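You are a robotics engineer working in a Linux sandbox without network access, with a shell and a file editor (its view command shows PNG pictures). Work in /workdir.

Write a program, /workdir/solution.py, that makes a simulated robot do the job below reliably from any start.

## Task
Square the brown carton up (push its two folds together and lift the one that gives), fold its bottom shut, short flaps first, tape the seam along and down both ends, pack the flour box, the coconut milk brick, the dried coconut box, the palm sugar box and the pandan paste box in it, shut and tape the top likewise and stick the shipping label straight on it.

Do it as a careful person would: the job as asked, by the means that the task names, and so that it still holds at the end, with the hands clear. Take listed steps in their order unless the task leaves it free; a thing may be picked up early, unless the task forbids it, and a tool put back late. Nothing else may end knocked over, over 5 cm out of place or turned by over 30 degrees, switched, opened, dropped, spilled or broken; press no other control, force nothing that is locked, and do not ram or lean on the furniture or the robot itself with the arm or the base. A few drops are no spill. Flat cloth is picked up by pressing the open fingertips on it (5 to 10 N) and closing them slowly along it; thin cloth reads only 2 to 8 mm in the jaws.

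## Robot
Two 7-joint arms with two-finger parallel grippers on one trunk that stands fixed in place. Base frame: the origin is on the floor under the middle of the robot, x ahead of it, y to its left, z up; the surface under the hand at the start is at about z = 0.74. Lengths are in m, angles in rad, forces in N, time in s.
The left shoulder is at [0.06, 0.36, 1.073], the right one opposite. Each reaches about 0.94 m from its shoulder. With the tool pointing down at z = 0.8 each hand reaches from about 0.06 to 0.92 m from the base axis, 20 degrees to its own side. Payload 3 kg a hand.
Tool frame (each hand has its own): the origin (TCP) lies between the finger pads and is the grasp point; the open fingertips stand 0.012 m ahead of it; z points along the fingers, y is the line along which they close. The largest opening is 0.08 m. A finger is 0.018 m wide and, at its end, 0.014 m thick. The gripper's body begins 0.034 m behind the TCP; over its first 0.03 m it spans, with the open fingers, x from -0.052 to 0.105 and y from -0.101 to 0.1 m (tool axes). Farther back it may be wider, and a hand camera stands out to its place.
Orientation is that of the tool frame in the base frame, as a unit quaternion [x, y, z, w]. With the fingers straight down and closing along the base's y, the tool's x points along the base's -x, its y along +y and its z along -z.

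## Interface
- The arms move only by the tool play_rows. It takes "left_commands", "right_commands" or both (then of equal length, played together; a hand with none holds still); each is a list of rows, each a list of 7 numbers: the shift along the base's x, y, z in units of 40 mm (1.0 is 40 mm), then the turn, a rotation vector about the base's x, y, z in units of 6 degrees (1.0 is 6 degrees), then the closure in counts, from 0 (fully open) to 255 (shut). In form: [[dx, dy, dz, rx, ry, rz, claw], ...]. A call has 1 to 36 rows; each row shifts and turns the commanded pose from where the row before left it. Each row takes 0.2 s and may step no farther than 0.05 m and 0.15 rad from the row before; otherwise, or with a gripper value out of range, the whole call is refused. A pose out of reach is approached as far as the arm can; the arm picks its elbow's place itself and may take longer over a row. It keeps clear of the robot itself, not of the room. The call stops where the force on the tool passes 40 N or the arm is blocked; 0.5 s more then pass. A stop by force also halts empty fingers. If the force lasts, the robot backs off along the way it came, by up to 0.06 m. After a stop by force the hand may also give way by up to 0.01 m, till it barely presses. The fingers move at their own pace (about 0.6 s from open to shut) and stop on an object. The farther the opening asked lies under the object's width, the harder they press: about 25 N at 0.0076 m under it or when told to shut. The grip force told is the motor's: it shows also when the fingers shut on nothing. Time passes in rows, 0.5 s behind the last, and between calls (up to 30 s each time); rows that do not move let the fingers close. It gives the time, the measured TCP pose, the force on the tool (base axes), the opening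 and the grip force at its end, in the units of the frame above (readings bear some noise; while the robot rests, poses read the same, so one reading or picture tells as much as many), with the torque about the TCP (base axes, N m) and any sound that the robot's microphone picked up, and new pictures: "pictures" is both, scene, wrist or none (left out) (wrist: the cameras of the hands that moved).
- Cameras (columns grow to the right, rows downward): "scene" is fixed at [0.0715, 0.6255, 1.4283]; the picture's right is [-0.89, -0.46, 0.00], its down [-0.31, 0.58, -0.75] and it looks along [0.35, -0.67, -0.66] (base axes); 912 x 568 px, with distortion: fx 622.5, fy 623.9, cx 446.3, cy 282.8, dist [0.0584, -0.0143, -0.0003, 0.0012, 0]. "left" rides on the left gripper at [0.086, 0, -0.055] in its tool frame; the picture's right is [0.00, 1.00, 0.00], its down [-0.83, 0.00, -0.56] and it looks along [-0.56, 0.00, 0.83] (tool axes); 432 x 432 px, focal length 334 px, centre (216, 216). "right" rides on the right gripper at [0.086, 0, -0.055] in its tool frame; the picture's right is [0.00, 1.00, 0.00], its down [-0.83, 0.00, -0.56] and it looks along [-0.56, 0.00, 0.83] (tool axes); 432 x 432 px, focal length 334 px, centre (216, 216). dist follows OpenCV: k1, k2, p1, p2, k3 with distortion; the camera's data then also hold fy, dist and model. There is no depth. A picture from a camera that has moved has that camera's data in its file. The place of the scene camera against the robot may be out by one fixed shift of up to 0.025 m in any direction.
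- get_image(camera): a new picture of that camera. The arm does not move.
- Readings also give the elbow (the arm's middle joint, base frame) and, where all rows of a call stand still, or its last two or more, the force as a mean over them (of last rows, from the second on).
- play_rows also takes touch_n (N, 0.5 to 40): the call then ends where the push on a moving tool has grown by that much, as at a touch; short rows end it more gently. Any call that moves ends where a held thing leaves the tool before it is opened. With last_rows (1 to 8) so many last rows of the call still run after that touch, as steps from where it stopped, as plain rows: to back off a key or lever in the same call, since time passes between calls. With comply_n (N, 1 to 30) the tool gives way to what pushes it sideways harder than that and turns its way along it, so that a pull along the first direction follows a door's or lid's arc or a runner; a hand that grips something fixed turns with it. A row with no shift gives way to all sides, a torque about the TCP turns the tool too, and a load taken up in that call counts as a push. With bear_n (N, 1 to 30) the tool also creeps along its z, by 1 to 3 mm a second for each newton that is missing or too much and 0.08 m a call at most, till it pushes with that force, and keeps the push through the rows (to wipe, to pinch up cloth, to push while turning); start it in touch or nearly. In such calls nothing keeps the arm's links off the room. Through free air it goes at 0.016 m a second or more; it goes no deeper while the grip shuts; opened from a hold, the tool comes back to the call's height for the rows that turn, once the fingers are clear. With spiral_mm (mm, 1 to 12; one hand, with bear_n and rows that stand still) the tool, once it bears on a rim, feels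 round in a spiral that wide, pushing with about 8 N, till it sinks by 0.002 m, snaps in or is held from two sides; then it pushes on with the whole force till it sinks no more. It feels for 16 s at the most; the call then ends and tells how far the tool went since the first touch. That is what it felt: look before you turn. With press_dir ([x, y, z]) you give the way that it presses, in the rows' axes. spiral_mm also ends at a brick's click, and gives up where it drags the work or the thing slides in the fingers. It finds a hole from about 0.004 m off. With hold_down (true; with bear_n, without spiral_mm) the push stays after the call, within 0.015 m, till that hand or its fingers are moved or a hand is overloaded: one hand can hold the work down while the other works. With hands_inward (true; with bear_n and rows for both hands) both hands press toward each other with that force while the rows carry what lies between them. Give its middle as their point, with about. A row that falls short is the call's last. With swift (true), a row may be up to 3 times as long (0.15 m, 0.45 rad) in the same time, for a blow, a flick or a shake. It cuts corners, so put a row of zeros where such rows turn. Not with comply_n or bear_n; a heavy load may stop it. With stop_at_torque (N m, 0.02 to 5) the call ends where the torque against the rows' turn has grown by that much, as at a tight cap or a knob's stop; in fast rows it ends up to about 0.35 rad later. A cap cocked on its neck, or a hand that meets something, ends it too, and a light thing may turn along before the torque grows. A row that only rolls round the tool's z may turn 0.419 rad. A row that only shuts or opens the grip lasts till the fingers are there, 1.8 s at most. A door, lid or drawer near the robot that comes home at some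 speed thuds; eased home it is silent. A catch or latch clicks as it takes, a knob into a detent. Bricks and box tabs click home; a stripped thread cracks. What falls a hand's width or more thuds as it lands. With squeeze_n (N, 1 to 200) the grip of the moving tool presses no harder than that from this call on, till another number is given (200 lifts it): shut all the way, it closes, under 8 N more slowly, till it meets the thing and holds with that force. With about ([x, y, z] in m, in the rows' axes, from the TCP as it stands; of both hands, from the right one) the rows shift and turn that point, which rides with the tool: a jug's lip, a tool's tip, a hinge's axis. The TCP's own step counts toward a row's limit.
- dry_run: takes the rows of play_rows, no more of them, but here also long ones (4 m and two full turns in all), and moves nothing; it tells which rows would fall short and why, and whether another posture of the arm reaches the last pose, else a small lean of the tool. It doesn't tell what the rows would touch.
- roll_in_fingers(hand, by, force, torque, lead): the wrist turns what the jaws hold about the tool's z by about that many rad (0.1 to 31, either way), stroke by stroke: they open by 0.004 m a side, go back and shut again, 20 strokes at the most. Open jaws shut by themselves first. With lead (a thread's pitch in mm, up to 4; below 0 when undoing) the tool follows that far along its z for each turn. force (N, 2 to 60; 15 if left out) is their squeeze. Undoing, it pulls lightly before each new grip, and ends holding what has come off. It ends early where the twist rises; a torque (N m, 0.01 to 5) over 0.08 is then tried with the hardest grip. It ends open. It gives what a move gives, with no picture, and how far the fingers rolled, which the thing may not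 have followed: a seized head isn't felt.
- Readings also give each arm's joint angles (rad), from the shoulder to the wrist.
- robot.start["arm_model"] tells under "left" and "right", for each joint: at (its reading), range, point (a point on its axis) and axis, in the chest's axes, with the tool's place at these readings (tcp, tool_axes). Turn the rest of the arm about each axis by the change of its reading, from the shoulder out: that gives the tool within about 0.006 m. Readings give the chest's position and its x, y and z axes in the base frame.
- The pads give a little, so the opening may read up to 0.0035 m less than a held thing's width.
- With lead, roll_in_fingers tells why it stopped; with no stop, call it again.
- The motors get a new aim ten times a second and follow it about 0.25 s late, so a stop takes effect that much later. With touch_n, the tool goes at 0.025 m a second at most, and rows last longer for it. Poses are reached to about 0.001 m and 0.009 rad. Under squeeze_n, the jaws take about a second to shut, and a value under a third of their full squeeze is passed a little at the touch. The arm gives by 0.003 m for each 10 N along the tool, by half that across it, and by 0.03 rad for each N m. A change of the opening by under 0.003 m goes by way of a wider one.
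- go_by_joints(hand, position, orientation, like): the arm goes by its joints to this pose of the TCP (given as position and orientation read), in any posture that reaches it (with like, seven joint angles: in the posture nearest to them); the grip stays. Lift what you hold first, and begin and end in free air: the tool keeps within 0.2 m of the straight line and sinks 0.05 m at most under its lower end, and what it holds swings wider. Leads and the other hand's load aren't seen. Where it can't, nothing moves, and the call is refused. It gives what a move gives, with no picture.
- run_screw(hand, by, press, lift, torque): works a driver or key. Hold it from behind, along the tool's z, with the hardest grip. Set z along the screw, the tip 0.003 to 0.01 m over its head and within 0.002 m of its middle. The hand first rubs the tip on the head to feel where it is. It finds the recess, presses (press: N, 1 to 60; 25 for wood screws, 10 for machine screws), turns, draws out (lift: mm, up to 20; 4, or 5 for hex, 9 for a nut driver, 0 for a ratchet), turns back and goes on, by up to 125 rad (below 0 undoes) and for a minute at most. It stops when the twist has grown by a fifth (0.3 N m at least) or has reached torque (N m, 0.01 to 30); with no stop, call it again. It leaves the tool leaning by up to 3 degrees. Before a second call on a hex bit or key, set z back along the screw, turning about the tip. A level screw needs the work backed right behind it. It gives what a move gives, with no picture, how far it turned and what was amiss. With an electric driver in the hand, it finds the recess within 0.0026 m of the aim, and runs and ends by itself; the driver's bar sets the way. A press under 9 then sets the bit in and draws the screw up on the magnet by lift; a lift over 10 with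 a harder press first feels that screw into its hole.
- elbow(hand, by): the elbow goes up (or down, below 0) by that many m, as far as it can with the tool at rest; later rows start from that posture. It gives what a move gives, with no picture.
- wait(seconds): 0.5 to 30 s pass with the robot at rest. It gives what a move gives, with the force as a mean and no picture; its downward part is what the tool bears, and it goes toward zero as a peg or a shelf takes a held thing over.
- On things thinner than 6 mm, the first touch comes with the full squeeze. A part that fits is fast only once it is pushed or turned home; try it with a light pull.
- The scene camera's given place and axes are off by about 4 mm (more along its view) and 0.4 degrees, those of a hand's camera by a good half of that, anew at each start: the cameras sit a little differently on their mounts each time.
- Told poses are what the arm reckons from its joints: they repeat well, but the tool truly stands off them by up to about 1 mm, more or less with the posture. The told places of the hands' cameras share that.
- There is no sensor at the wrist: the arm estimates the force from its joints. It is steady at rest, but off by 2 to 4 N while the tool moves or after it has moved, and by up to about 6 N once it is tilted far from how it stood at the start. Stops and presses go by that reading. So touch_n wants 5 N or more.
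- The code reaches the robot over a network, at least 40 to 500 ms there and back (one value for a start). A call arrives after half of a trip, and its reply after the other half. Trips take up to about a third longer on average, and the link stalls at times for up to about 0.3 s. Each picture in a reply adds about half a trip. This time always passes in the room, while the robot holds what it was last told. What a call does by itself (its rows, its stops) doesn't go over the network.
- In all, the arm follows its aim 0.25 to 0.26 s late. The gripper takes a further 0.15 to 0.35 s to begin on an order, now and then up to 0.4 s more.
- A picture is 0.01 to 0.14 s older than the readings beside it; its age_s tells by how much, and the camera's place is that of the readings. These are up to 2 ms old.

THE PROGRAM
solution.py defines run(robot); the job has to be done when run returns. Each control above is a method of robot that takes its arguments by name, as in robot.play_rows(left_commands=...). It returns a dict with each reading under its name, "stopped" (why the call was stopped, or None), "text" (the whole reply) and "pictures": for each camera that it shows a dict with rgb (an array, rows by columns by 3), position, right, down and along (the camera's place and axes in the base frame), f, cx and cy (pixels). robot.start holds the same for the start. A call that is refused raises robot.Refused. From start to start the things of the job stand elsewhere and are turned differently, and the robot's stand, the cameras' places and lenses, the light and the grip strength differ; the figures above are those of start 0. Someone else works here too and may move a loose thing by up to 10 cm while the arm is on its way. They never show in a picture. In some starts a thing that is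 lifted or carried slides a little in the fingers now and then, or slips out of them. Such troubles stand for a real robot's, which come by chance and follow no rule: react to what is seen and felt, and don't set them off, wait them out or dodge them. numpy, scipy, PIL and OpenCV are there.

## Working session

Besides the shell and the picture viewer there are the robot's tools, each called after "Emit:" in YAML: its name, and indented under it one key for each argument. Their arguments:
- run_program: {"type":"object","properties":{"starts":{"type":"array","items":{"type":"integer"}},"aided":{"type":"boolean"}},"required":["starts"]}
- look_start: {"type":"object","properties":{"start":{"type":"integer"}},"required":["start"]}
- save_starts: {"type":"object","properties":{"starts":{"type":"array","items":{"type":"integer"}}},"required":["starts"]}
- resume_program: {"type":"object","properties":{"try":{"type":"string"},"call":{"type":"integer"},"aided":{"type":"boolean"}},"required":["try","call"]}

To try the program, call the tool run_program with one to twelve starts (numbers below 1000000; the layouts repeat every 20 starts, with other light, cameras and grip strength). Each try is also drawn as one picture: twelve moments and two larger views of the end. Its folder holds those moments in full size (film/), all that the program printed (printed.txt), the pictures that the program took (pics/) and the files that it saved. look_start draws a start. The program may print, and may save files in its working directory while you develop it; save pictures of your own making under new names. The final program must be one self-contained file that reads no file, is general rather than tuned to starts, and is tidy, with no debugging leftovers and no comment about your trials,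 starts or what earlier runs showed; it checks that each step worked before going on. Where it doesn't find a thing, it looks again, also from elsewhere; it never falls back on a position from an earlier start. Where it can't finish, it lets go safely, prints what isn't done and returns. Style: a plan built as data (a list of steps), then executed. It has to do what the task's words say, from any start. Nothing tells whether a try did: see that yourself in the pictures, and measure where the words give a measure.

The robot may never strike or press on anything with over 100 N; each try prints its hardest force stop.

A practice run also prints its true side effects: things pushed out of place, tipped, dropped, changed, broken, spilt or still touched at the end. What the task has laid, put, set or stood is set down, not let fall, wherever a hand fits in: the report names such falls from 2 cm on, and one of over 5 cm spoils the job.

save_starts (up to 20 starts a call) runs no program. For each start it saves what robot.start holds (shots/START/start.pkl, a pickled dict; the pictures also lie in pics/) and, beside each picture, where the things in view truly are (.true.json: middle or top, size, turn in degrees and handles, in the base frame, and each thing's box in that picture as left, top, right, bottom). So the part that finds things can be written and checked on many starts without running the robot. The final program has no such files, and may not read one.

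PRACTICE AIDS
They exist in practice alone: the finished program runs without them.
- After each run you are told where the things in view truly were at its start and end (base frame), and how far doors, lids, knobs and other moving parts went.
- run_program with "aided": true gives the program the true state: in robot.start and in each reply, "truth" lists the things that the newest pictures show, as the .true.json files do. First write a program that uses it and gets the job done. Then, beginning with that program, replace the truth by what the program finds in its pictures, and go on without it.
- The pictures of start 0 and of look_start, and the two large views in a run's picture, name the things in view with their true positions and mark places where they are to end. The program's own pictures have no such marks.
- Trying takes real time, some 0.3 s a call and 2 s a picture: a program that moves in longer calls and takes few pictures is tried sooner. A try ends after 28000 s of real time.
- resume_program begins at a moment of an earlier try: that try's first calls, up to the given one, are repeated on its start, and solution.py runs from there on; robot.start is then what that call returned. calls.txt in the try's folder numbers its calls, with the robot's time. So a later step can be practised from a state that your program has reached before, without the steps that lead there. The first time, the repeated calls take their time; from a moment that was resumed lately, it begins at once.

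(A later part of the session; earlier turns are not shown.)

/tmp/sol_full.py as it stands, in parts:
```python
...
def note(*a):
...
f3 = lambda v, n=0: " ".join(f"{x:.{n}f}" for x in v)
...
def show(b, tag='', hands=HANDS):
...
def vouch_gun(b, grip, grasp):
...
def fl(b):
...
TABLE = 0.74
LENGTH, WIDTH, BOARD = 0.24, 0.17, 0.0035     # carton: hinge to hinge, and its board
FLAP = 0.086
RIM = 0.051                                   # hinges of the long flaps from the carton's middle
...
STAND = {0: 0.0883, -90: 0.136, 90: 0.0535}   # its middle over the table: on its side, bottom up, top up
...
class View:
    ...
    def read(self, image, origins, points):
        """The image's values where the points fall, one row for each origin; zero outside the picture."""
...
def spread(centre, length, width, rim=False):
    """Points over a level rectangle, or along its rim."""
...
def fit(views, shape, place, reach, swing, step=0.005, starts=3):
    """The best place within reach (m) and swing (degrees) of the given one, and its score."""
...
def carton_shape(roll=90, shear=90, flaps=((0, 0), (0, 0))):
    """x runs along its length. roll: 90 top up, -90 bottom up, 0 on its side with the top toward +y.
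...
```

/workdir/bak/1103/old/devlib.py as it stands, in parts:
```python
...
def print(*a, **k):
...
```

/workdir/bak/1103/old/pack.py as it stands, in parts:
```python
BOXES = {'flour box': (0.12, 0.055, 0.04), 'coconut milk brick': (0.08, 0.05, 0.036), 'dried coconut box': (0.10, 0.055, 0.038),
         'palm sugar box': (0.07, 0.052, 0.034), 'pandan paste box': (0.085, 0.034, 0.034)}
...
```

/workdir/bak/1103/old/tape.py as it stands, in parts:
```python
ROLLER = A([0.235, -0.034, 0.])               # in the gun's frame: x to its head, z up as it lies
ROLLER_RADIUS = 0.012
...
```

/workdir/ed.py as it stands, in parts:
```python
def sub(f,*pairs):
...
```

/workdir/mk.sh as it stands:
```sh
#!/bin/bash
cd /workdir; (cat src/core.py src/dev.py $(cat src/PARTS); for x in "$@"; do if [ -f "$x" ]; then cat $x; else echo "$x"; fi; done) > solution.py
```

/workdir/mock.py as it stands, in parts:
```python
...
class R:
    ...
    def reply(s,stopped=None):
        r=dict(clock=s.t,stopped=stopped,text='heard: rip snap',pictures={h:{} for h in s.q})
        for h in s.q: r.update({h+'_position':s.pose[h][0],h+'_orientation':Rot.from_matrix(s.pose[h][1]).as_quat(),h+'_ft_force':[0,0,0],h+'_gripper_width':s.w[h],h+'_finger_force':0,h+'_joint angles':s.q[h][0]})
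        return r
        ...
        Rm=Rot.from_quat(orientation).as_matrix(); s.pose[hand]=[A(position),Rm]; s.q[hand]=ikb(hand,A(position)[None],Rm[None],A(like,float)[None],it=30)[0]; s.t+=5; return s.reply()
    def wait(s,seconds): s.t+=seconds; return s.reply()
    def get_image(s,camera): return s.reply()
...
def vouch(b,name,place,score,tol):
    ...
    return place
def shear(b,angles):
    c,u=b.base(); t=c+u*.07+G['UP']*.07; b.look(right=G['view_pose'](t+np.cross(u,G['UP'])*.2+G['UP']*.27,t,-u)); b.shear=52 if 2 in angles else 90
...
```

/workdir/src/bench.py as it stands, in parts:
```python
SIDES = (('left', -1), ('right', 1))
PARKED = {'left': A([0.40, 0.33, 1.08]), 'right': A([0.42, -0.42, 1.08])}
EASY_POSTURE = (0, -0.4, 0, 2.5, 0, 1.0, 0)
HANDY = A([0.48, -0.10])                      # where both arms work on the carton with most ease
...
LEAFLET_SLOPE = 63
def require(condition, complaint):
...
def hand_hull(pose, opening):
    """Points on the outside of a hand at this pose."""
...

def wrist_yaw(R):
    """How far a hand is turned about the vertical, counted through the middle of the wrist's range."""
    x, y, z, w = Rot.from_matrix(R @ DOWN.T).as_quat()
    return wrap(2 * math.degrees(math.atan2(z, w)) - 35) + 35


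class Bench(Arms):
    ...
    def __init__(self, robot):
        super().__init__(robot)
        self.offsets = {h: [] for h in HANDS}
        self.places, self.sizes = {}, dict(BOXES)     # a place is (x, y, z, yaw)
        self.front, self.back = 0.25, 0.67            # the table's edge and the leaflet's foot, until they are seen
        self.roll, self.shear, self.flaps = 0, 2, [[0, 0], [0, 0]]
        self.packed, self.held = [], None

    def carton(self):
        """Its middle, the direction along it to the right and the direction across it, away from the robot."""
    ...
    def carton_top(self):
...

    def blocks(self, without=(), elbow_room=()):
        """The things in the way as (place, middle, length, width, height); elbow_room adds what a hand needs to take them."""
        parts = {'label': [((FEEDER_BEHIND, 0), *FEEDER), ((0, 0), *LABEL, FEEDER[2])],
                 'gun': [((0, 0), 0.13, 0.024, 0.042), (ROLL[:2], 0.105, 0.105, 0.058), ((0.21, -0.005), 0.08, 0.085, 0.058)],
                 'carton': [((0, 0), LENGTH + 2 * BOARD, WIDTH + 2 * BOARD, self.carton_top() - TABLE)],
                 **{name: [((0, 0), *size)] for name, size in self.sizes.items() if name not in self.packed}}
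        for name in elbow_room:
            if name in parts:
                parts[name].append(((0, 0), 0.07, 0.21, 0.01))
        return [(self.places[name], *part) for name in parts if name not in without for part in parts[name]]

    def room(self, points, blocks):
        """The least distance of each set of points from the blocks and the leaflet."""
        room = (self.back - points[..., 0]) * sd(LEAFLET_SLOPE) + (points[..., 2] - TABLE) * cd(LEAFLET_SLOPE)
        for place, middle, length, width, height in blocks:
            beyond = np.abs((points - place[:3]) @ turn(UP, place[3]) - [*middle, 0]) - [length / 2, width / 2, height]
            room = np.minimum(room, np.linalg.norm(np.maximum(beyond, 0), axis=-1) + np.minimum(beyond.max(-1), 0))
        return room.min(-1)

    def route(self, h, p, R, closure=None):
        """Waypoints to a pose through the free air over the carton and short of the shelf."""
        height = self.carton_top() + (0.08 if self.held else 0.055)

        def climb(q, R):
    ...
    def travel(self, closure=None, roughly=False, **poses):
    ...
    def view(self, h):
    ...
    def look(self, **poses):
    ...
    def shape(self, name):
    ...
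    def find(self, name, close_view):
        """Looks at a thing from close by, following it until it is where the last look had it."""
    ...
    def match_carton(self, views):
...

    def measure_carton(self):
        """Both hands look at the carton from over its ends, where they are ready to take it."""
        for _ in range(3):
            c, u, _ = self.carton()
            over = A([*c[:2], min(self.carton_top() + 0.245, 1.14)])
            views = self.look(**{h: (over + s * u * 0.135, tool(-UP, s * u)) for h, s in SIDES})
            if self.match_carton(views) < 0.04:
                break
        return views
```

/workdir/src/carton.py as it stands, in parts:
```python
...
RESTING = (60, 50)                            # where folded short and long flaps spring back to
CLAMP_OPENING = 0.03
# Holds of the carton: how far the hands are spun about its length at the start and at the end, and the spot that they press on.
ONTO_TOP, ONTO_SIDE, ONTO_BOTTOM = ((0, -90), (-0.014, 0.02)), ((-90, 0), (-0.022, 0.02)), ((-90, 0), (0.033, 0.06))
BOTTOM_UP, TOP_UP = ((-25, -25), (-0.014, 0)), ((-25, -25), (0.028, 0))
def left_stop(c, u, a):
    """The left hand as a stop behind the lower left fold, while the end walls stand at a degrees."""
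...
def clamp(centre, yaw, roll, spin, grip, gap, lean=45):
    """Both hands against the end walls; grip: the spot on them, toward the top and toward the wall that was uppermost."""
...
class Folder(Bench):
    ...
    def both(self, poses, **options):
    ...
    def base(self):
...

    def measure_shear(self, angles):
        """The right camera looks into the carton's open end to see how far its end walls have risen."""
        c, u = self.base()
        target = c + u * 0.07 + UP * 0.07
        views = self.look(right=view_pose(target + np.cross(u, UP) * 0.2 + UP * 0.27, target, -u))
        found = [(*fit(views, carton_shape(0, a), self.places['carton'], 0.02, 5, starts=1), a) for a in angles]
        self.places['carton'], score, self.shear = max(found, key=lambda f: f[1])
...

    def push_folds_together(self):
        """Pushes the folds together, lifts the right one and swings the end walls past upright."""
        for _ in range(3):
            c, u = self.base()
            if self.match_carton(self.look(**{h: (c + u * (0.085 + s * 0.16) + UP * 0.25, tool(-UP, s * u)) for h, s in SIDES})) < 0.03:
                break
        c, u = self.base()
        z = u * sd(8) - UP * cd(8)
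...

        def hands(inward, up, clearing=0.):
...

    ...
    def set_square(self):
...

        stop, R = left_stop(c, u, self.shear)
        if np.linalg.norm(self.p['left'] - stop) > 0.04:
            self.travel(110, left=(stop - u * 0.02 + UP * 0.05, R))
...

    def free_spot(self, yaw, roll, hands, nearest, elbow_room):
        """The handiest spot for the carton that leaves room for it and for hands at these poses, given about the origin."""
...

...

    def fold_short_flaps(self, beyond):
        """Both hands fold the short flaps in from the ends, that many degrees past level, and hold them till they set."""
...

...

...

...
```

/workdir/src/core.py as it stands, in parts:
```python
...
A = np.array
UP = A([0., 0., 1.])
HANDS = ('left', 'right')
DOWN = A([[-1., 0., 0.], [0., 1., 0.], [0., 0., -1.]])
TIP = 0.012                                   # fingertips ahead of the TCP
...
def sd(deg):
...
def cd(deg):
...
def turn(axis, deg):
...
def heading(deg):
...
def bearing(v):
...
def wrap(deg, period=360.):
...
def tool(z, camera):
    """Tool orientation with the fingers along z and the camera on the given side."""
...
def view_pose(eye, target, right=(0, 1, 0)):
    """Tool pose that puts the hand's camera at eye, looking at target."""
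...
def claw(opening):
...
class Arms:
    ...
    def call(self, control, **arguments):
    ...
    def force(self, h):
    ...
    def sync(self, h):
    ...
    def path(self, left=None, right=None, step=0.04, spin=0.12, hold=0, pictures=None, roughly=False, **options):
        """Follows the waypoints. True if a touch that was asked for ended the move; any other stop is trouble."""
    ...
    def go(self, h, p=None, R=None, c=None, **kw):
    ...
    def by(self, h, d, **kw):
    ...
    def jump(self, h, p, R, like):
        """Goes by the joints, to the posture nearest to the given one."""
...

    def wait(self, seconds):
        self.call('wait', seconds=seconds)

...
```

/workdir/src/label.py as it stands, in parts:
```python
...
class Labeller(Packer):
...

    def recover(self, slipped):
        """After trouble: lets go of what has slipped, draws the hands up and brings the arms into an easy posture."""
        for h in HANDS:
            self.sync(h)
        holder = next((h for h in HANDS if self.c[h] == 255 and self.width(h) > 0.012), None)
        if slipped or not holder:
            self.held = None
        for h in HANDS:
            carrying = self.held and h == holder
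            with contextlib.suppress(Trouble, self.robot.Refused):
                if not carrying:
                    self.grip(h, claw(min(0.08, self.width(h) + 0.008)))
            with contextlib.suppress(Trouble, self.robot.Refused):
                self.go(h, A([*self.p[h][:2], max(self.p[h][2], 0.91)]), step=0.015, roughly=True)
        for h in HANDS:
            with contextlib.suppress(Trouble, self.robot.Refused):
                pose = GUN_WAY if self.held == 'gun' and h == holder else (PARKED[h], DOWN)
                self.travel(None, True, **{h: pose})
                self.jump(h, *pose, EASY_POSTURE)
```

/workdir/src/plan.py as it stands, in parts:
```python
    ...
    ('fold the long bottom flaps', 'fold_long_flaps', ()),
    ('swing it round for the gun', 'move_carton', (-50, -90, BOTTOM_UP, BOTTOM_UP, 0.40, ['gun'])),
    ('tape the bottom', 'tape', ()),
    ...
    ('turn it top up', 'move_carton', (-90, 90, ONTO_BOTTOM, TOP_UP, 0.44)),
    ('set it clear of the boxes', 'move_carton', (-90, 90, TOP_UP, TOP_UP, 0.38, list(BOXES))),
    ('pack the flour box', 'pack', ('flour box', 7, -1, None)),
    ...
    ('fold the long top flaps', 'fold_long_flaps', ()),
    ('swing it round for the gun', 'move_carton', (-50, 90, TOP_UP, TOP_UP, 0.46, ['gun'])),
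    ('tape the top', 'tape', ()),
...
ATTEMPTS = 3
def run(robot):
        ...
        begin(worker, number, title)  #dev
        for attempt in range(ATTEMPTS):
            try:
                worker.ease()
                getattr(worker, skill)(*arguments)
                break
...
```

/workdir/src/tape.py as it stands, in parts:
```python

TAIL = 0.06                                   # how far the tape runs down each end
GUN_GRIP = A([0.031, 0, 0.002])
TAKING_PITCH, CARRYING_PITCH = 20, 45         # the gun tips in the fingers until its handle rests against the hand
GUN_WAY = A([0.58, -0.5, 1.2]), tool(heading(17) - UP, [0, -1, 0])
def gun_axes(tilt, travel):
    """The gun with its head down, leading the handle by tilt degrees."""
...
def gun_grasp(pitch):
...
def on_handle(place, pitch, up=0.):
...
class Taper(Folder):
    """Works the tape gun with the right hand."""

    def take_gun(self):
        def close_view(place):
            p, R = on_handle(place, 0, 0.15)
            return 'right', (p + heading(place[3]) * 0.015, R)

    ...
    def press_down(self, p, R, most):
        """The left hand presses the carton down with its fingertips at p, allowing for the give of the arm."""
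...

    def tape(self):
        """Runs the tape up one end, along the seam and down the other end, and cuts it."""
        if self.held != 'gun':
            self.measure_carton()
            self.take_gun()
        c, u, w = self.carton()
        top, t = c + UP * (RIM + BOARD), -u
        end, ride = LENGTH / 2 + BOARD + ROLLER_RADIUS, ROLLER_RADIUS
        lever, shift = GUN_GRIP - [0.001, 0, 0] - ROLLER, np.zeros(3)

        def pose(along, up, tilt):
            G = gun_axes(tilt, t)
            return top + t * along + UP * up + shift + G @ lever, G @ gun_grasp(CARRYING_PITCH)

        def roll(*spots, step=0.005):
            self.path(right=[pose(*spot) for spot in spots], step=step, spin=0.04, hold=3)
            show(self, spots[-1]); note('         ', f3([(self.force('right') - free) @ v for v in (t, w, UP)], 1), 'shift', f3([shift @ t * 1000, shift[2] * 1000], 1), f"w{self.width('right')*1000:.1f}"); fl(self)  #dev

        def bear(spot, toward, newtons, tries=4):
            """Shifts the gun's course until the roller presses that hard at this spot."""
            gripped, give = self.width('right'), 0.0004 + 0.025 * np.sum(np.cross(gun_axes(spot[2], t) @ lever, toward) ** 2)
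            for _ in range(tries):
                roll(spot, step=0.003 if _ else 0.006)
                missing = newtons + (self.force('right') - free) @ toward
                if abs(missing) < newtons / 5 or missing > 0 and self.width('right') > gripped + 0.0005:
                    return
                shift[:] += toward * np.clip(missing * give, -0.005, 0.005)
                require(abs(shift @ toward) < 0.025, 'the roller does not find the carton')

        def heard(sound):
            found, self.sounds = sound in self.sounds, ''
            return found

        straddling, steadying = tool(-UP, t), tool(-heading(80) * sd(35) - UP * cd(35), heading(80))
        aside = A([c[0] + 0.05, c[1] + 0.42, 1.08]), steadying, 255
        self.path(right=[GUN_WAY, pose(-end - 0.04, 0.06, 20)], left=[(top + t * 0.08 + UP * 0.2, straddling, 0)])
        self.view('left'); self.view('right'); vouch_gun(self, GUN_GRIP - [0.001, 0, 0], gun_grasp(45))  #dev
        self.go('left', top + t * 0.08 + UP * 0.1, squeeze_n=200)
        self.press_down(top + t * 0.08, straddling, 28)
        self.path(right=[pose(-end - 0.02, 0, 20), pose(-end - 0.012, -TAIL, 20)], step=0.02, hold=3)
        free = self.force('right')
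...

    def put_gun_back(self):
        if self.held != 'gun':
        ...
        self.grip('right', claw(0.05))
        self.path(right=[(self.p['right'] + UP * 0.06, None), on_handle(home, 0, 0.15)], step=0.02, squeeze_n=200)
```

View /workdir/pics/m.png

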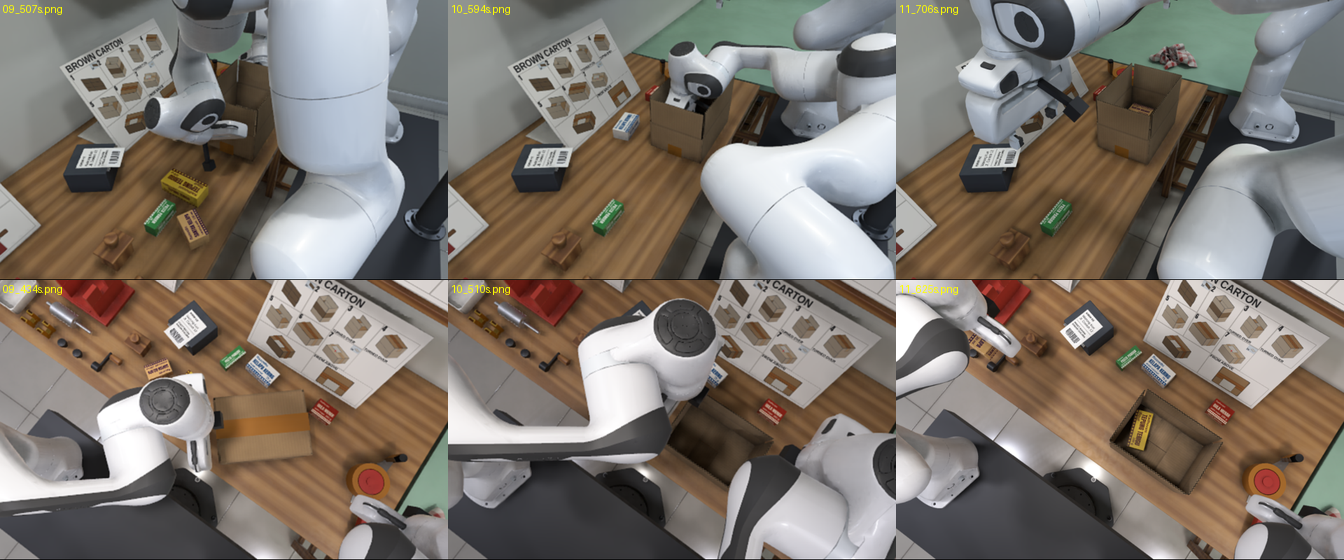

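```bash
cd /workdir; python3 - <<'EOF'
s = open('src/tape.py').read()
a, b = s.index("    def tape(self):"), s.index("    def put_gun_back(self):")
new = '''    def tape(self):
        """Runs the tape up one end, along the seam and down the other end, and cuts it."""
        if self.held == 'gun':
            self.put_gun_back()
        self.measure_carton()
        self.take_gun()
        c, u, w = self.carton()
        top, t = c + UP * (RIM + BOARD), -u
        end, ride, lift = LENGTH / 2 + BOARD + ROLLER_RADIUS, ROLLER_RADIUS - 0.002, [0.]
        rips = self.rips[self.roll > 0]

        def pose(along, up, tilt):
            G = gun_axes(tilt, t)
            return top + t * along + UP * up + G @ (GUN_GRIP - ROLLER), G @ gun_grasp(CARRYING_PITCH)

        def roll(*spots, stretch=None, step=0.005):
            """Moves the roller through these spots; the sound of the tape tells how much of a stretch has stuck."""
            self.sounds = ''
            self.path(right=[pose(*spot) for spot in spots], step=step, spin=0.05, hold=3)
            if stretch:
                rips[stretch] += self.sounds.count('rip')
            _heard[0] = ''; show(self, spots[-1]); note('         ', f3([(self.force('right') - free) @ v for v in (t, w, UP)], 1), 'shift', f3([0, lift[0] * 1000], 1), f"w{self.width('right')*1000:.1f}"); fl(self)  #dev

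        def bear(along, tilt, newtons, tries=1):
            """Rolls on along the seam and corrects the height by the force."""
            for _ in range(tries):
                roll((along, ride + lift[0], tilt), stretch='seam')
                missing = newtons - self.force('right')[2] + free[2]
                if abs(missing) < 1.5:
                    return
                lift[0] -= np.clip(missing * 0.0004, -0.003, 0.003)

        def wall(side, tilt, heights, stretch):
            """Rolls over an end wall, and back and over again with more pressure where the tape has not stuck."""
            for squeeze in (0.010, 0.013, 0.016):
                roll(*((side * (end - squeeze), up, tilt) for up in heights), stretch=stretch, step=0.004)
                if rips[stretch] >= RIPS[stretch]:
                    return

        straddling, steadying = tool(-UP, t), tool(-heading(80) * sd(35) - UP * cd(35), heading(80))
        aside = A([c[0] + 0.05, c[1] + 0.42, 1.08]), steadying, 255
        self.path(right=[pose(-end - 0.03, 0.03, 45)], left=[(top + t * 0.08 + UP * 0.2, straddling, 0)])
        self.view('left'); self.view('right'); vouch_gun(self, GUN_GRIP, gun_grasp(45)); note('   grip', self.last['right_finger_force'])  #dev
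        self.go('left', top + t * 0.08 + UP * 0.1, squeeze_n=200)
        self.press_down(top + t * 0.08, straddling, 28)
        self.path(right=[pose(-end - 0.015, 0, 45), pose(-end - 0.01, -TAIL, 45)], step=0.02, hold=3)
        free = self.force('right')
        wall(-1, 45, (-TAIL, -0.012), 'first end')
        require(rips['first end'] > 1, 'the tape does not catch')
        roll((-end - 0.002, -0.004, 45), (-end - 0.002, 0.012, 30), (-end + 0.008, 0.018, 18), (-0.112, 0.018, 10), stretch='first end', step=0.004)
        bear(-0.11, 10, 8, 4)
        bear(-0.05, 10, 8)
        self.flaps[self.roll > 0] = [90, 90]
        self.path(left=[(self.p['left'] + UP * 0.1, None), aside], step=0.03)
        course = [(-0.11, 10), (-0.05, 10), (0, -5), (0.06, -15), (0.09, -20), (0.113, -25)]
        for along, tilt in course[2:]:
            bear(along, tilt, 8)
        if rips['seam'] < RIPS['seam']:
            for along, tilt in course[::-1] + course:
                bear(along, tilt, 11)
        roll((0.117, 0.018, -28), (end, 0.016, -50), (end + 0.008, 0.006, -73), stretch='seam')
        spot = top + w * 0.045 - t * 0.055
        self.go('left', spot + UP * 0.05 + w * 0.02)
        self.press_down(spot, steadying, 19)
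        roll((end + 0.008, -0.014, -73))
        wall(1, -73, (-0.014, -TAIL), 'last end')
        for tilt in (-54, -47, -41, -36, -31):
            roll((end - 0.006, -TAIL, tilt), stretch='last end')
            if 'snap' in self.sounds:
                break
        roll((end + 0.04, -TAIL, tilt), step=0.01)
        note('   unrolled', rips)  #dev
        self.path(left=[(spot + UP * 0.06 + w * 0.02, None), aside], step=0.03)
        self.path(right=[pose(end + 0.03, 0.04, tilt), pose(0, 0.05, 0), GUN_WAY])
        show(self, 'way')  #dev
        self.go('left', *view_pose(top + t * 0.24 + UP * 0.14, top + t * 0.11, w), 0, roughly=True); self.view('left')  #dev
        require(all(rips[stretch] >= RIPS[stretch] - 1 for stretch in RIPS), 'the tape has not stuck all along')

'''
open('src/tape.py', 'w').write(s[:a] + new + s[b:])
from ed import sub
sub('tape', "TAIL = 0.06                                   # how far the tape runs down each end\n", "TAIL = 0.057                                  # how far the roller runs down each end\nRIPS = {'first end': 3, 'seam': 11, 'last end': 3}    # the tape is heard once for every 2 cm that stick\n",
'''    """Works the tape gun with the right hand."""
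''', '''    """Works the tape gun with the right hand."""

    def __init__(self, robot):
        super().__init__(robot)
        self.rips = [dict.fromkeys(RIPS, 0) for _ in ('bottom', 'top')]
''', '''        self.path(right=[(self.p['right'] + UP * 0.06, None), on_handle(home, 0, 0.15)], step=0.02, squeeze_n=200)
''', '''        self.path(right=[(self.p['right'] + UP * 0.06, None), on_handle(home, 0, 0.15)], step=0.02, squeeze_n=200)
        c, u, w = self.carton(); self.look(right=view_pose(c + u * 0.21 + UP * 0.2 - w * 0.05, c + u * 0.12, -w))  #dev
''')

sub('bench', "        self.packed, self.held = [], None\n", "        self.packed, self.held, self.troubled = [], None, False\n",
'''    def blocks(self, without=(), elbow_room=()):
        """The things in the way as (place, middle, length, width, height); elbow_room adds what a hand needs to take them."""''',
'''    def blocks(self, without=()):
        """The things in the way as (place, middle, length, width, height)."""''',
'''        for name in elbow_room:
            if name in parts:
                parts[name].append(((0, 0), 0.07, 0.21, 0.01))
''', '',
'''    def room(self, points, blocks):
        """The least distance of each set of points from the blocks and the leaflet."""
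        room = (self.back - points[..., 0]) * sd(LEAFLET_SLOPE) + (points[..., 2] - TABLE) * cd(LEAFLET_SLOPE)
        for place, middle, length, width, height in blocks:
            beyond = np.abs((points - place[:3]) @ turn(UP, place[3]) - [*middle, 0]) - [length / 2, width / 2, height]
            room = np.minimum(room, np.linalg.norm(np.maximum(beyond, 0), axis=-1) + np.minimum(beyond.max(-1), 0))
        return room.min(-1)
''', '''    def room(self, points, blocks):
        """The least distance of each set of points from the blocks and the leaflet."""
        room = ((self.back - points[..., 0]) * sd(LEAFLET_SLOPE) + (points[..., 2] - TABLE) * cd(LEAFLET_SLOPE)).min(-1)
        for block in blocks:
            room = np.minimum(room, distance(points, *block))
        return room

    def room_by_carton(self, points, spots, yaw):
        """The same for the carton alone, as it would stand at each of these spots."""
        size = LENGTH + 2 * BOARD, WIDTH + 2 * BOARD, self.carton_top() - TABLE
        return A([distance(points, A([*spot[:2], TABLE, yaw]), (0, 0), *size) for spot in spots])
''', '''def wrist_yaw(R):''', '''def wrist_hull(h, pose):
    """Points on the underside of the wrist's housing, which lies toward the shoulder and stands out to the arm's right."""
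    p, z, points = pose[0], pose[1][:, 2], []
    for swivel in (-20, 0, 20):
        inward = turn(z, swivel) @ tool(z, SHOULDER[h] - p)[:, 0]
        points += [p - z * 0.207 + inward * 0.088 + np.cross(inward, z) * aside + (z * cd(a) + inward * sd(a)) * 0.056
                   for aside in (-0.05, 0, 0.045, 0.09, 0.13) for a in (-45, 0, 45)]
    return A(points)


def distance(points, place, middle, length, width, height):
    """How far each set of points keeps from a block that stands at place; below zero inside it."""
    beyond = np.abs((points - place[:3]) @ turn(UP, place[3]) - [*middle, 0]) - [length / 2, width / 2, height]
    return (np.linalg.norm(np.maximum(beyond, 0), axis=-1) + np.minimum(beyond.max(-1), 0)).min(-1)


def wrist_yaw(R):''', "EASY_POSTURE =", "SHOULDER = {'left': A([0.06, 0.36, 1.073]), 'right': A([0.06, -0.36, 1.073])}\nEASY_POSTURE =")

s = open('src/carton.py').read()
a, b = s.index("    def free_spot("), s.index("    def fold_short_flaps(")
new = '''    def free_spot(self, yaw, roll, hands, nearest, merit):
        """The handiest spot for the carton that leaves room for it and for hands at these poses, given about the origin."""
        deep = WIDTH + 2 * BOARD if roll else 2 * (RIM + FLAP)
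        footprint = A(spread(UP * (TABLE + 0.003), LENGTH + 2 * BOARD, deep))[::2] @ turn(UP, yaw).T
        points = np.vstack([footprint, *(hand_hull(pose, CLAMP_OPENING) for pose in hands)])
        nearest = max(nearest, self.front + 0.115)
        spots = A([(x, y, 0) for x in np.arange(nearest, max(nearest, self.front + 0.19) + 0.005, 0.01) for y in np.arange(-0.2, 0.02, 0.01)])
        room = self.room(spots[:, None] + points, self.blocks(['carton']))
        best = (2 * np.minimum(room, 0.012) + merit(spots) - 0.6 * np.sum((spots[:, :2] - HANDY) ** 2, axis=1)).argmax()
        note('   spot', f3(spots[best, :2] * 1000), 'room', round(room[best] * 1000))  #dev
        return spots[best]

    def move_carton(self, yaw, roll, hold, next_hold, nearest, merit=lambda spots: 0):
        """Clamps the carton between the hands, lifts it, turns it to this yaw and roll and sets it down on a free spot."""
        spins, grip = hold
        turning = spins[0] != spins[1]
        self.measure_carton({self.roll, self.rolled_from, roll} if self.troubled and turning else ())
        if turning and self.roll == roll:
            return
        start, from_yaw, from_roll = self.carton()[0], self.places['carton'][3], self.roll
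        end = UP * (TABLE + STAND[roll] + 0.0005)
        hands = [*clamp(end, yaw, roll, spins[1], grip, 0.008).values(), *clamp(end, yaw, roll, next_hold[0][0], next_hold[1], 0.008).values()]
        end = end + self.free_spot(yaw, roll, hands, nearest, merit)
        if not turning and np.linalg.norm(end - start) < 0.012 and abs(yaw - from_yaw) < 3:
            return
        high = TABLE + 0.185 if turning else start[2] + 0.047

        def at(k, z, gap, spun=1., lean=45):
            centre, spin = A([*(start + (end - start) * k)[:2], z]), np.interp(k, [0, 1], spins) * spun
            return clamp(centre, from_yaw + (yaw - from_yaw) * k, from_roll + (roll - from_roll) * k, spin, grip, gap, lean)

        def way_in(k, z):
            """Upright hands come down beside the carton and lean only then, under the shelf."""
            return [at(k, z + 0.16, 0.05, 0, 0), at(k, z + 0.05, 0.04, 0, 15), at(k, z + 0.04, 0.03, 0.3), at(k, z + 0.025, 0.018), at(k, z, 0.012)]

        self.both(way_in(0, start[2]))
        gap = -0.003
        for _ in range(4):
            self.both([at(0, start[2], gap)], step=0.004, hold=3)
            missing = CLAMP_FORCE - (self.force('right') - self.force('left')) @ heading(from_yaw) / 2
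            if missing < 2:
                break
            gap -= min(missing * 0.0003, 0.002)
        show(self, f'clamp {gap*1000:.1f}')  #dev
        require(missing < CLAMP_FORCE / 2, 'the carton is not between the hands')
        self.both([at(0, high, gap)], step=0.02)
        self.both([at(k, high, gap) for k in np.linspace(0, 1, 19)[1:]] + [at(1, end[2] + 0.025, gap)], step=0.02)
        show(self, 'turned')  #dev
        self.rolled_from, self.roll, self.places['carton'] = from_roll, roll, A([*end[:2], TABLE, yaw])
        self.both([at(1, end[2], gap)], step=0.004, hold=2, touch_n=12)
        show(self, 'down')  #dev
        self.path(**{h: [(self.p[h] + s * heading(yaw) * 0.01, None)] for h, s in SIDES}, step=0.002)
        self.both(way_in(1, end[2])[-2::-1], step=0.03)

'''
open('src/carton.py', 'w').write(s[:a] + new + s[b:])
sub('carton', "CLAMP_OPENING = 0.03\n", "CLAMP_OPENING, CLAMP_FORCE = 0.03, 12\n",
'''        """Pushes the folds together, lifts the right one and swings the end walls past upright."""
''', '''        """Pushes the folds together, lifts the right one and swings the end walls past upright."""
        if self.troubled:
            self.measure_shear([2, *range(10, 80, 4)], 0.06)
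            if self.shear > 20:
                return
''', "def measure_shear(self, angles):", "def measure_shear(self, angles, reach=0.02):", "self.places['carton'], 0.02, 5, starts=1)", "self.places['carton'], reach, 5, starts=1)",
'''        stop, R = left_stop(c, u, self.shear)
''', '''        if self.troubled:
            self.measure_shear([*range(22, 86, 4), 90], 0.06)
            c, u = self.base()
        stop, R = left_stop(c, u, self.shear)
''')
sub('bench', "self.roll, self.shear, self.flaps = 0, 2, [[0, 0], [0, 0]]", "self.roll, self.rolled_from, self.shear, self.flaps = 0, 0, 2, [[0, 0], [0, 0]]",
'''    def measure_carton(self):
        """Both hands look at the carton from over its ends, where they are ready to take it."""''', '''    def measure_carton(self, rolls=()):
        """Both hands look at the carton from over its ends; rolls: the faces that it may stand on, where that is in doubt."""''',
'''            if self.match_carton(views) < 0.04:''', '''            if rolls:
                self.roll = max(rolls, key=lambda roll: fit(views, carton_shape(roll, 90, self.flaps), self.places['carton'], 0.11, 25, 0.008)[1])
            if self.match_carton(views) < 0.04:''')
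sub('tape', '''    def take_gun(self):''', '''    def swing_for_gun(self, hold, nearest):
        """Sets the carton at the slant at which the right arm reaches both ends with the gun."""
        hand = np.vstack([hand_hull(on_handle(self.gun_home, pitch), 0.06) for pitch in (0, TAKING_PITCH)])
        self.move_carton(TAPING_YAW, self.roll, hold, hold, nearest, lambda spots: np.minimum(self.room_by_carton(hand, spots, TAPING_YAW), 0.012))

    def take_gun(self):''', "GUN_GRIP = A([0.031, 0, 0.002])", "TAPING_YAW = -50\nGUN_GRIP = A([0.031, 0, 0.002])")

open('src/pack.py', 'w').write('''

GRIP_DEPTH = 0.002                            # the TCP under the top of a box
PITCH = 8                                     # the hand leans toward its back in the carton, so that its camera fits in
OFF_CENTRE = 0.0195                           # the TCP from the carton's middle
DEEPEST = 0.783                               # any deeper, the wrist would meet the flaps


def over_box(place, size, yaw, lean, pitch, up=0.):
    R = turn(UP, yaw) @ DOWN
    at = A([*place[:2], place[2] + size[2] - GRIP_DEPTH + up]) - R[:, 0] * max(0, size[0] / 2 - 0.056)
    return at, turn(R[:, 0], lean) @ R @ turn([0, 1, 0], pitch)


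class Packer(Taper):
    """Packs the boxes."""

    def opening(self, name):
        return min(0.08, self.sizes[name][1] + 0.018)

    def grasps(self, name, spots):
        """Ways to take a box, as (hand, yaw, lean, pitch), with their room and their merit for each spot of the carton."""
        place, size = self.places[name], self.sizes[name]
        ways = [(h, wrap(place[3] + flip - 35) + 35, lean, pitch) for h, s in SIDES if s * place[1] < 0.06
                for flip in (0, 180) for lean in (0, -6, 6, -12, 12) for pitch in (PITCH, PITCH - 7, PITCH + 6)]
        poses = [over_box(place, size, *way[1:]) for way in ways]
        hulls = A([np.vstack([hand_hull(pose, self.opening(name)), wrist_hull(way[0], pose)]) for way, pose in zip(ways, poses)])
        packed_before = PACKING_ORDER[:PACKING_ORDER.index(name)]
        room = np.minimum(self.room(hulls, self.blocks([name, 'carton', *packed_before])), self.room_by_carton(hulls, spots, self.places['carton'][3]))
        strain = A([abs(yaw - (10 if h == 'left' else 30)) for h, yaw, _, _ in ways])
        cost = A([0.0002 * abs(lean) + 0.0002 * abs(pitch - PITCH) for _, _, lean, pitch in ways]) + 0.00002 * strain + 0.001 * np.maximum(0, strain - 125)
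        return ways, room, np.minimum(room, 0.01) - cost

    def best_grasp(self, name):
        ways, room, merit = self.grasps(name, [self.places['carton']])
        return ways[merit.argmax()], room[0, merit.argmax()]

    def make_room(self, name):
        """Moves the carton where it is least in the way of taking this box, and of taking the later ones."""
        def merit(spots):
            now, *later = (self.grasps(other, spots)[2].max(1) for other in PACKING_ORDER[PACKING_ORDER.index(name):])
            return 1.5 * now + 0.2 * np.sum(np.clip(later, -0.01, 0.004), axis=0)

        self.move_carton(-90, 90, TOP_UP, TOP_UP, 0.38, merit)
        self.measure_carton()

    def take_box(self, name, squeeze):
        def close_view(place):
            h = self.best_grasp(name)[0][0]
            other = HANDS[h == 'left']
            if np.linalg.norm(self.p[other] - PARKED[other]) > 0.03:
                self.travel(0, **{other: (PARKED[other], DOWN)})
            R = turn(UP, np.clip(wrap(place[3], 180), -70, 70)) @ DOWN
            return h, (A([*place[:2], 0.91]) + R[:, 0] * 0.02, R)

        place, size = self.find(name, close_view), self.sizes[name]
        (h, *way), room = self.best_grasp(name)
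        note('   variant', h, f3(way), round(room * 1000))  #dev
        require(size[2] < 0.06, f'the {name} stands on end')
        require(room > -0.004 or self.troubled, f'there is no room to take the {name}')
        other = HANDS[h == 'left']
        above = over_box(place, size, *way, 0.91 - place[2] - size[2])
        if np.linalg.norm(self.p[other] - PARKED[other]) > 0.03:
            self.travel(0, **{other: (PARKED[other], DOWN)})
            self.travel(**{h: above})
        midway = turn(UP, (wrist_yaw(self.R[h]) + wrist_yaw(above[1])) / 2) @ DOWN
        self.path(**{h: [(None, midway), (*above, claw(self.opening(name))), over_box(place, size, *way, 0.05)]}, step=0.03)
        self.raise_elbow(h)
        self.go(h, *over_box(place, size, *way, 0.022), step=0.015)
        blocked = self.go(h, *over_box(place, size, *way), step=0.005, touch_n=8)
        require(not blocked or self.p[h][2] < place[2] + size[2] + 0.002, f'something is in the way of the {name}')
        self.grip(h, 255, squeeze_n=squeeze)
        show(self, 'gripped')  #dev
        require(abs(self.width(h) - size[1] + 0.002) < 0.007, f'the fingers have missed the {name}')
        self.held, self.taken_at = name, (h, self.p[h], self.R[h])
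        self.by(h, UP * 0.03, step=0.008)
        return h

    def put_box_back(self):
        h, p, R = self.taken_at
        self.travel(**{h: (p + UP * 0.04, R)})
        self.go(h, p, step=0.004, touch_n=6)
        self.grip(h, claw(self.opening(self.held)))
        self.held = None

    def stow(self, h, size, side, floor):
        """Lowers the held box into the open carton; side: 0 for the middle, or the end that it is pushed to."""
        c, u, far = self.carton()
        line, brim = A([*c[:2], 0.]) + far * OFF_CENTRE, c[2] + RIM + FLAP
        upright = tool(-UP * cd(PITCH) - far * sd(PITCH), -far)

        def toward(end, height):
            """The pose that gets farthest to that end."""
            return line + u * end * 0.023 + UP * max(height, DEEPEST), turn(far, -8 * end) @ upright

        self.travel(**{h: (line + UP * (brim + 0.07) - far * 0.012, upright)})
        self.raise_elbow(h)
        self.view(h)  #dev
        way_in = [(line + UP * (brim - down) - far * back, upright) for down, back in ((-0.01, 0.012), (0.05, 0.007), (0.06, -0.002), (0.085, -0.002))]
        require(not self.path(**{h: way_in}, step=0.005, touch_n=15), 'the box does not go in')
        self.path(**{h: [toward(0, brim - 0.095), toward(side, floor + size[2] + 0.012)]}, step=0.012, hold=1)
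        show(self, 'in')  #dev
        self.go(h, *toward(side, floor + size[2] - 0.006), step=0.002, touch_n=5)
        show(self, 'set')  #dev
        self.held = None
        self.grip(h, claw(size[1] + (0.014 if side else 0.006)))
        over, low = floor + size[2] + TIP + 0.012, max(floor + size[2] - 0.001, DEEPEST)
        if side:
            self.path(**{h: [(self.p[h] - self.R[h][:, 2] * 0.026 + far * -0.003 + UP * 0.003, None), toward(0, over)]}, step=0.01)
            self.grip(h, 255, squeeze_n=8)
            self.path(**{h: [toward(-side, over), toward(-side, low), (line + UP * low - u * side * 0.016, upright)]}, step=0.008)
            spreading = [(None, None, claw(w)) for w in (0.015, 0.03, 0.045, 0.06, 0.07, 0.08, 0.08, 0.08)]
            self.path(**{h: [*spreading, (line + UP * low, None)]}, step=0.004, hold=2)
            show(self, 'pushed')  #dev
            self.grip(h, claw(0.06))
        self.path(**{h: [toward(0, over), toward(0, brim - 0.06), (line + UP * (brim + 0.06) - far * 0.008, None)]}, step=0.02)

    def seen_inside(self, h, name, floors):
        """Looks into the carton for a box."""
        c, u, far = self.carton()
        views = self.look(**{h: view_pose(c - far * 0.05 + UP * 0.38, c, -u)})
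        self.match_carton(views)
        c, u, far = self.carton()
        place, score = max((fit(views, self.shape(name), [*c[:2], floor, bearing(far)], 0.1, 90, 0.006) for floor in floors), key=lambda f: f[1])
        vouch(self, name, place, score, 1)  #dev
        inside = score > SCORE_INSIDE and abs((place[:3] - c) @ u) < LENGTH / 2 and abs((place[:3] - c) @ far) < WIDTH / 2
        if inside:
            self.places[name] = place
        return inside

    def pack(self, name, squeeze, side, under):
        floor = self.places[under][2] + self.sizes[under][2] if under else TABLE + BOARD * (1 + abs(side))
        if self.held:
            self.put_box_back()
        if self.troubled or not self.packed:
            self.measure_carton()
        if not (self.troubled and self.seen_inside('right', name, {floor, TABLE + 2 * BOARD, TABLE + 0.045})):
            if self.best_grasp(name)[1] < 0.001 or abs(self.places['carton'][3] + 90) > 8:
                self.make_room(name)
            h = self.take_box(name, squeeze)
            self.stow(h, self.sizes[name], side, floor)
            require(self.seen_inside(h, name, [floor]), f'the {name} is not in the carton')
        self.packed.append(name)
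''')
sub('pack', "DEEPEST = 0.783 ", "PACKING_ORDER = list(BOXES)\nSCORE_INSIDE = 0.5\nDEEPEST = 0.783 ")
sub('core', "    def wait(self, seconds):", '''    def raise_elbow(self, h):
        self.call('elbow', hand=h, by=0.2)

    def wait(self, seconds):''')
sub('plan', "'move_carton', (-50, -90, BOTTOM_UP, BOTTOM_UP, 0.40, ['gun'])", "'swing_for_gun', (BOTTOM_UP, 0.41)", "'move_carton', (-50, 90, TOP_UP, TOP_UP, 0.46, ['gun'])", "'swing_for_gun', (TOP_UP, 0.43)",
"'move_carton', (-90, 90, TOP_UP, TOP_UP, 0.38, list(BOXES))", "'make_room', ('flour box',)",
'''        for attempt in range(ATTEMPTS):
            try:
''', '''        for attempt in range(ATTEMPTS):
            worker.troubled = attempt > 0
            try:
''')
s = open('src/label.py').read()
a = s.index("    def recover(")
open('src/label.py', 'w').write(s[:a] + '''    def recover(self, slipped):
        """After trouble: lets go of what has slipped, draws the hands up and brings the arms into an easy posture."""
        for h in HANDS:
            self.sync(h)
        holder = None if slipped or not self.held else next((h for h in HANDS if self.c[h] == 255 and 0.012 < self.width(h)), None)
        if not holder:
            self.held = None
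        for h in HANDS:
            with contextlib.suppress(Trouble, self.robot.Refused):
                if h != holder:
                    self.grip(h, claw(min(0.08, self.width(h) + 0.008)))
            with contextlib.suppress(Trouble, self.robot.Refused):
                height = self.p[h][2] + 0.08 if self.held == 'gun' else max(self.p[h][2], 0.91)
                self.go(h, A([*self.p[h][:2], min(height, 1.15)]), step=0.015, roughly=True)
        waiting = list(HANDS)
        for h in HANDS * 2:
            with contextlib.suppress(Trouble, self.robot.Refused):
                if h in waiting and h == holder and self.held == 'gun':
                    self.go(h, *GUN_WAY)
                    waiting.remove(h)
                elif h in waiting:
                    self.travel(None, True, **{h: (PARKED[h], DOWN)})
                    self.jump(h, PARKED[h], DOWN, EASY_POSTURE)
                    waiting.remove(h)
''')
s = open('mock.py').read()
s = s.replace("    def wait(s,seconds)", "    def elbow(s,**k): return s.reply()\n    def wait(s,seconds)").replace("text='heard: rip snap'", "text='heard: rip rip rip snap'").replace("def shear(b,angles):", "def shear(b,angles,r=0):")
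s = s.replace("h+'_ft_force':[0,0,0]", "h+'_ft_force':[0,12 if h=='left' else -12,0]")
open('mock.py','w').write(s)
EOF
./mk.sh "ATTEMPTS=2; TRUST=0; LIMIT[:]=[750,2400]"; python3 - <<'EOF'
exec(open('/workdir/src/core.py').read().split('class Arms')[0])
far=heading(0);u=heading(-90); up=tool(-UP*cd(8)-far*sd(8),-far); print((turn(far,-8)@up)[:,2], u)
p=A([.5,-.3,.8]);z=-UP; inward=tool(z,A([.06,-.36,1.07])-p)[:,0]; print(inward,np.cross(inward,z))
EOF
V=1 ./mk20 0 7
```

```text
[-0.1391731  -0.13781868 -0.98063085] [ 6.123234e-17 -1.000000e+00  0.000000e+00]
[-0.99083017 -0.1351132   0.        ] [ 0.1351132  -0.99083017  0.        ]
0 0.25 1098 440,-70/16 440,-100/32 440,-70/18 410,-70/12 440,-110/14 390,-110/14 left,-4,0,8,14 left,-34,0,8,35 right,99,-12,8,8 right,-92,0,14,12 left,89,0,8,68 440,-100/19 440,-90/16
7 0.3 1120 475,-90/16 475,-100/63 475,-90/17 475,-90/14 480,-140/15 465,-140/17 left,-6,0,8,19 left,-33,0,8,26 right,81,6,8,2 445,-30/24 right,86,12,8,11 left,-15,-6,14,8 480,-100/29 480,-100/20
0 r survey shelf @692 0:9 
2 r set_squar j4 @886 0:5 
7 r tape j7 @1116 7:197 
8 r put_gun_b j4 @1158 0:6 
14 l take_box j4 @1222 0:75 
21 l move_cart j5 @954 0:5 
23 r put_gun_b j4 @1158 0:7 
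24 l stick_lab j4 @1376 0:13 
24 l take_labe j5 @1335 7:16 
```

```bash
cd /workdir && ls && wc -l src/*.py && cat mk.sh
```

```text
__pycache__
bak
bk.py
ed.py
exp
geo.py
kin.py
layouts.pk
ld.py
lg
lg2
lg3
lg4
lg5
lgs
mk.sh
mk20
mksum.py
mock.py
mont.py
pics
pm.py
reach.py
runs
shots
solution.py
src
st.py
start0
tools.py
vt.py
vt1.py
vt2.py
vt3.py
  212 src/bench.py
  249 src/carton.py
   15 src/consts.py
  199 src/core.py
   94 src/dev.py
  101 src/label.py
  145 src/pack.py
   54 src/plan.py
  162 src/tape.py
  233 src/vision.py
 1464 total
#!/bin/bash
cd /workdir; (cat src/core.py src/dev.py $(cat src/PARTS); for x in "$@"; do if [ -f "$x" ]; then cat $x; else echo "$x"; fi; done) > solution.py
```

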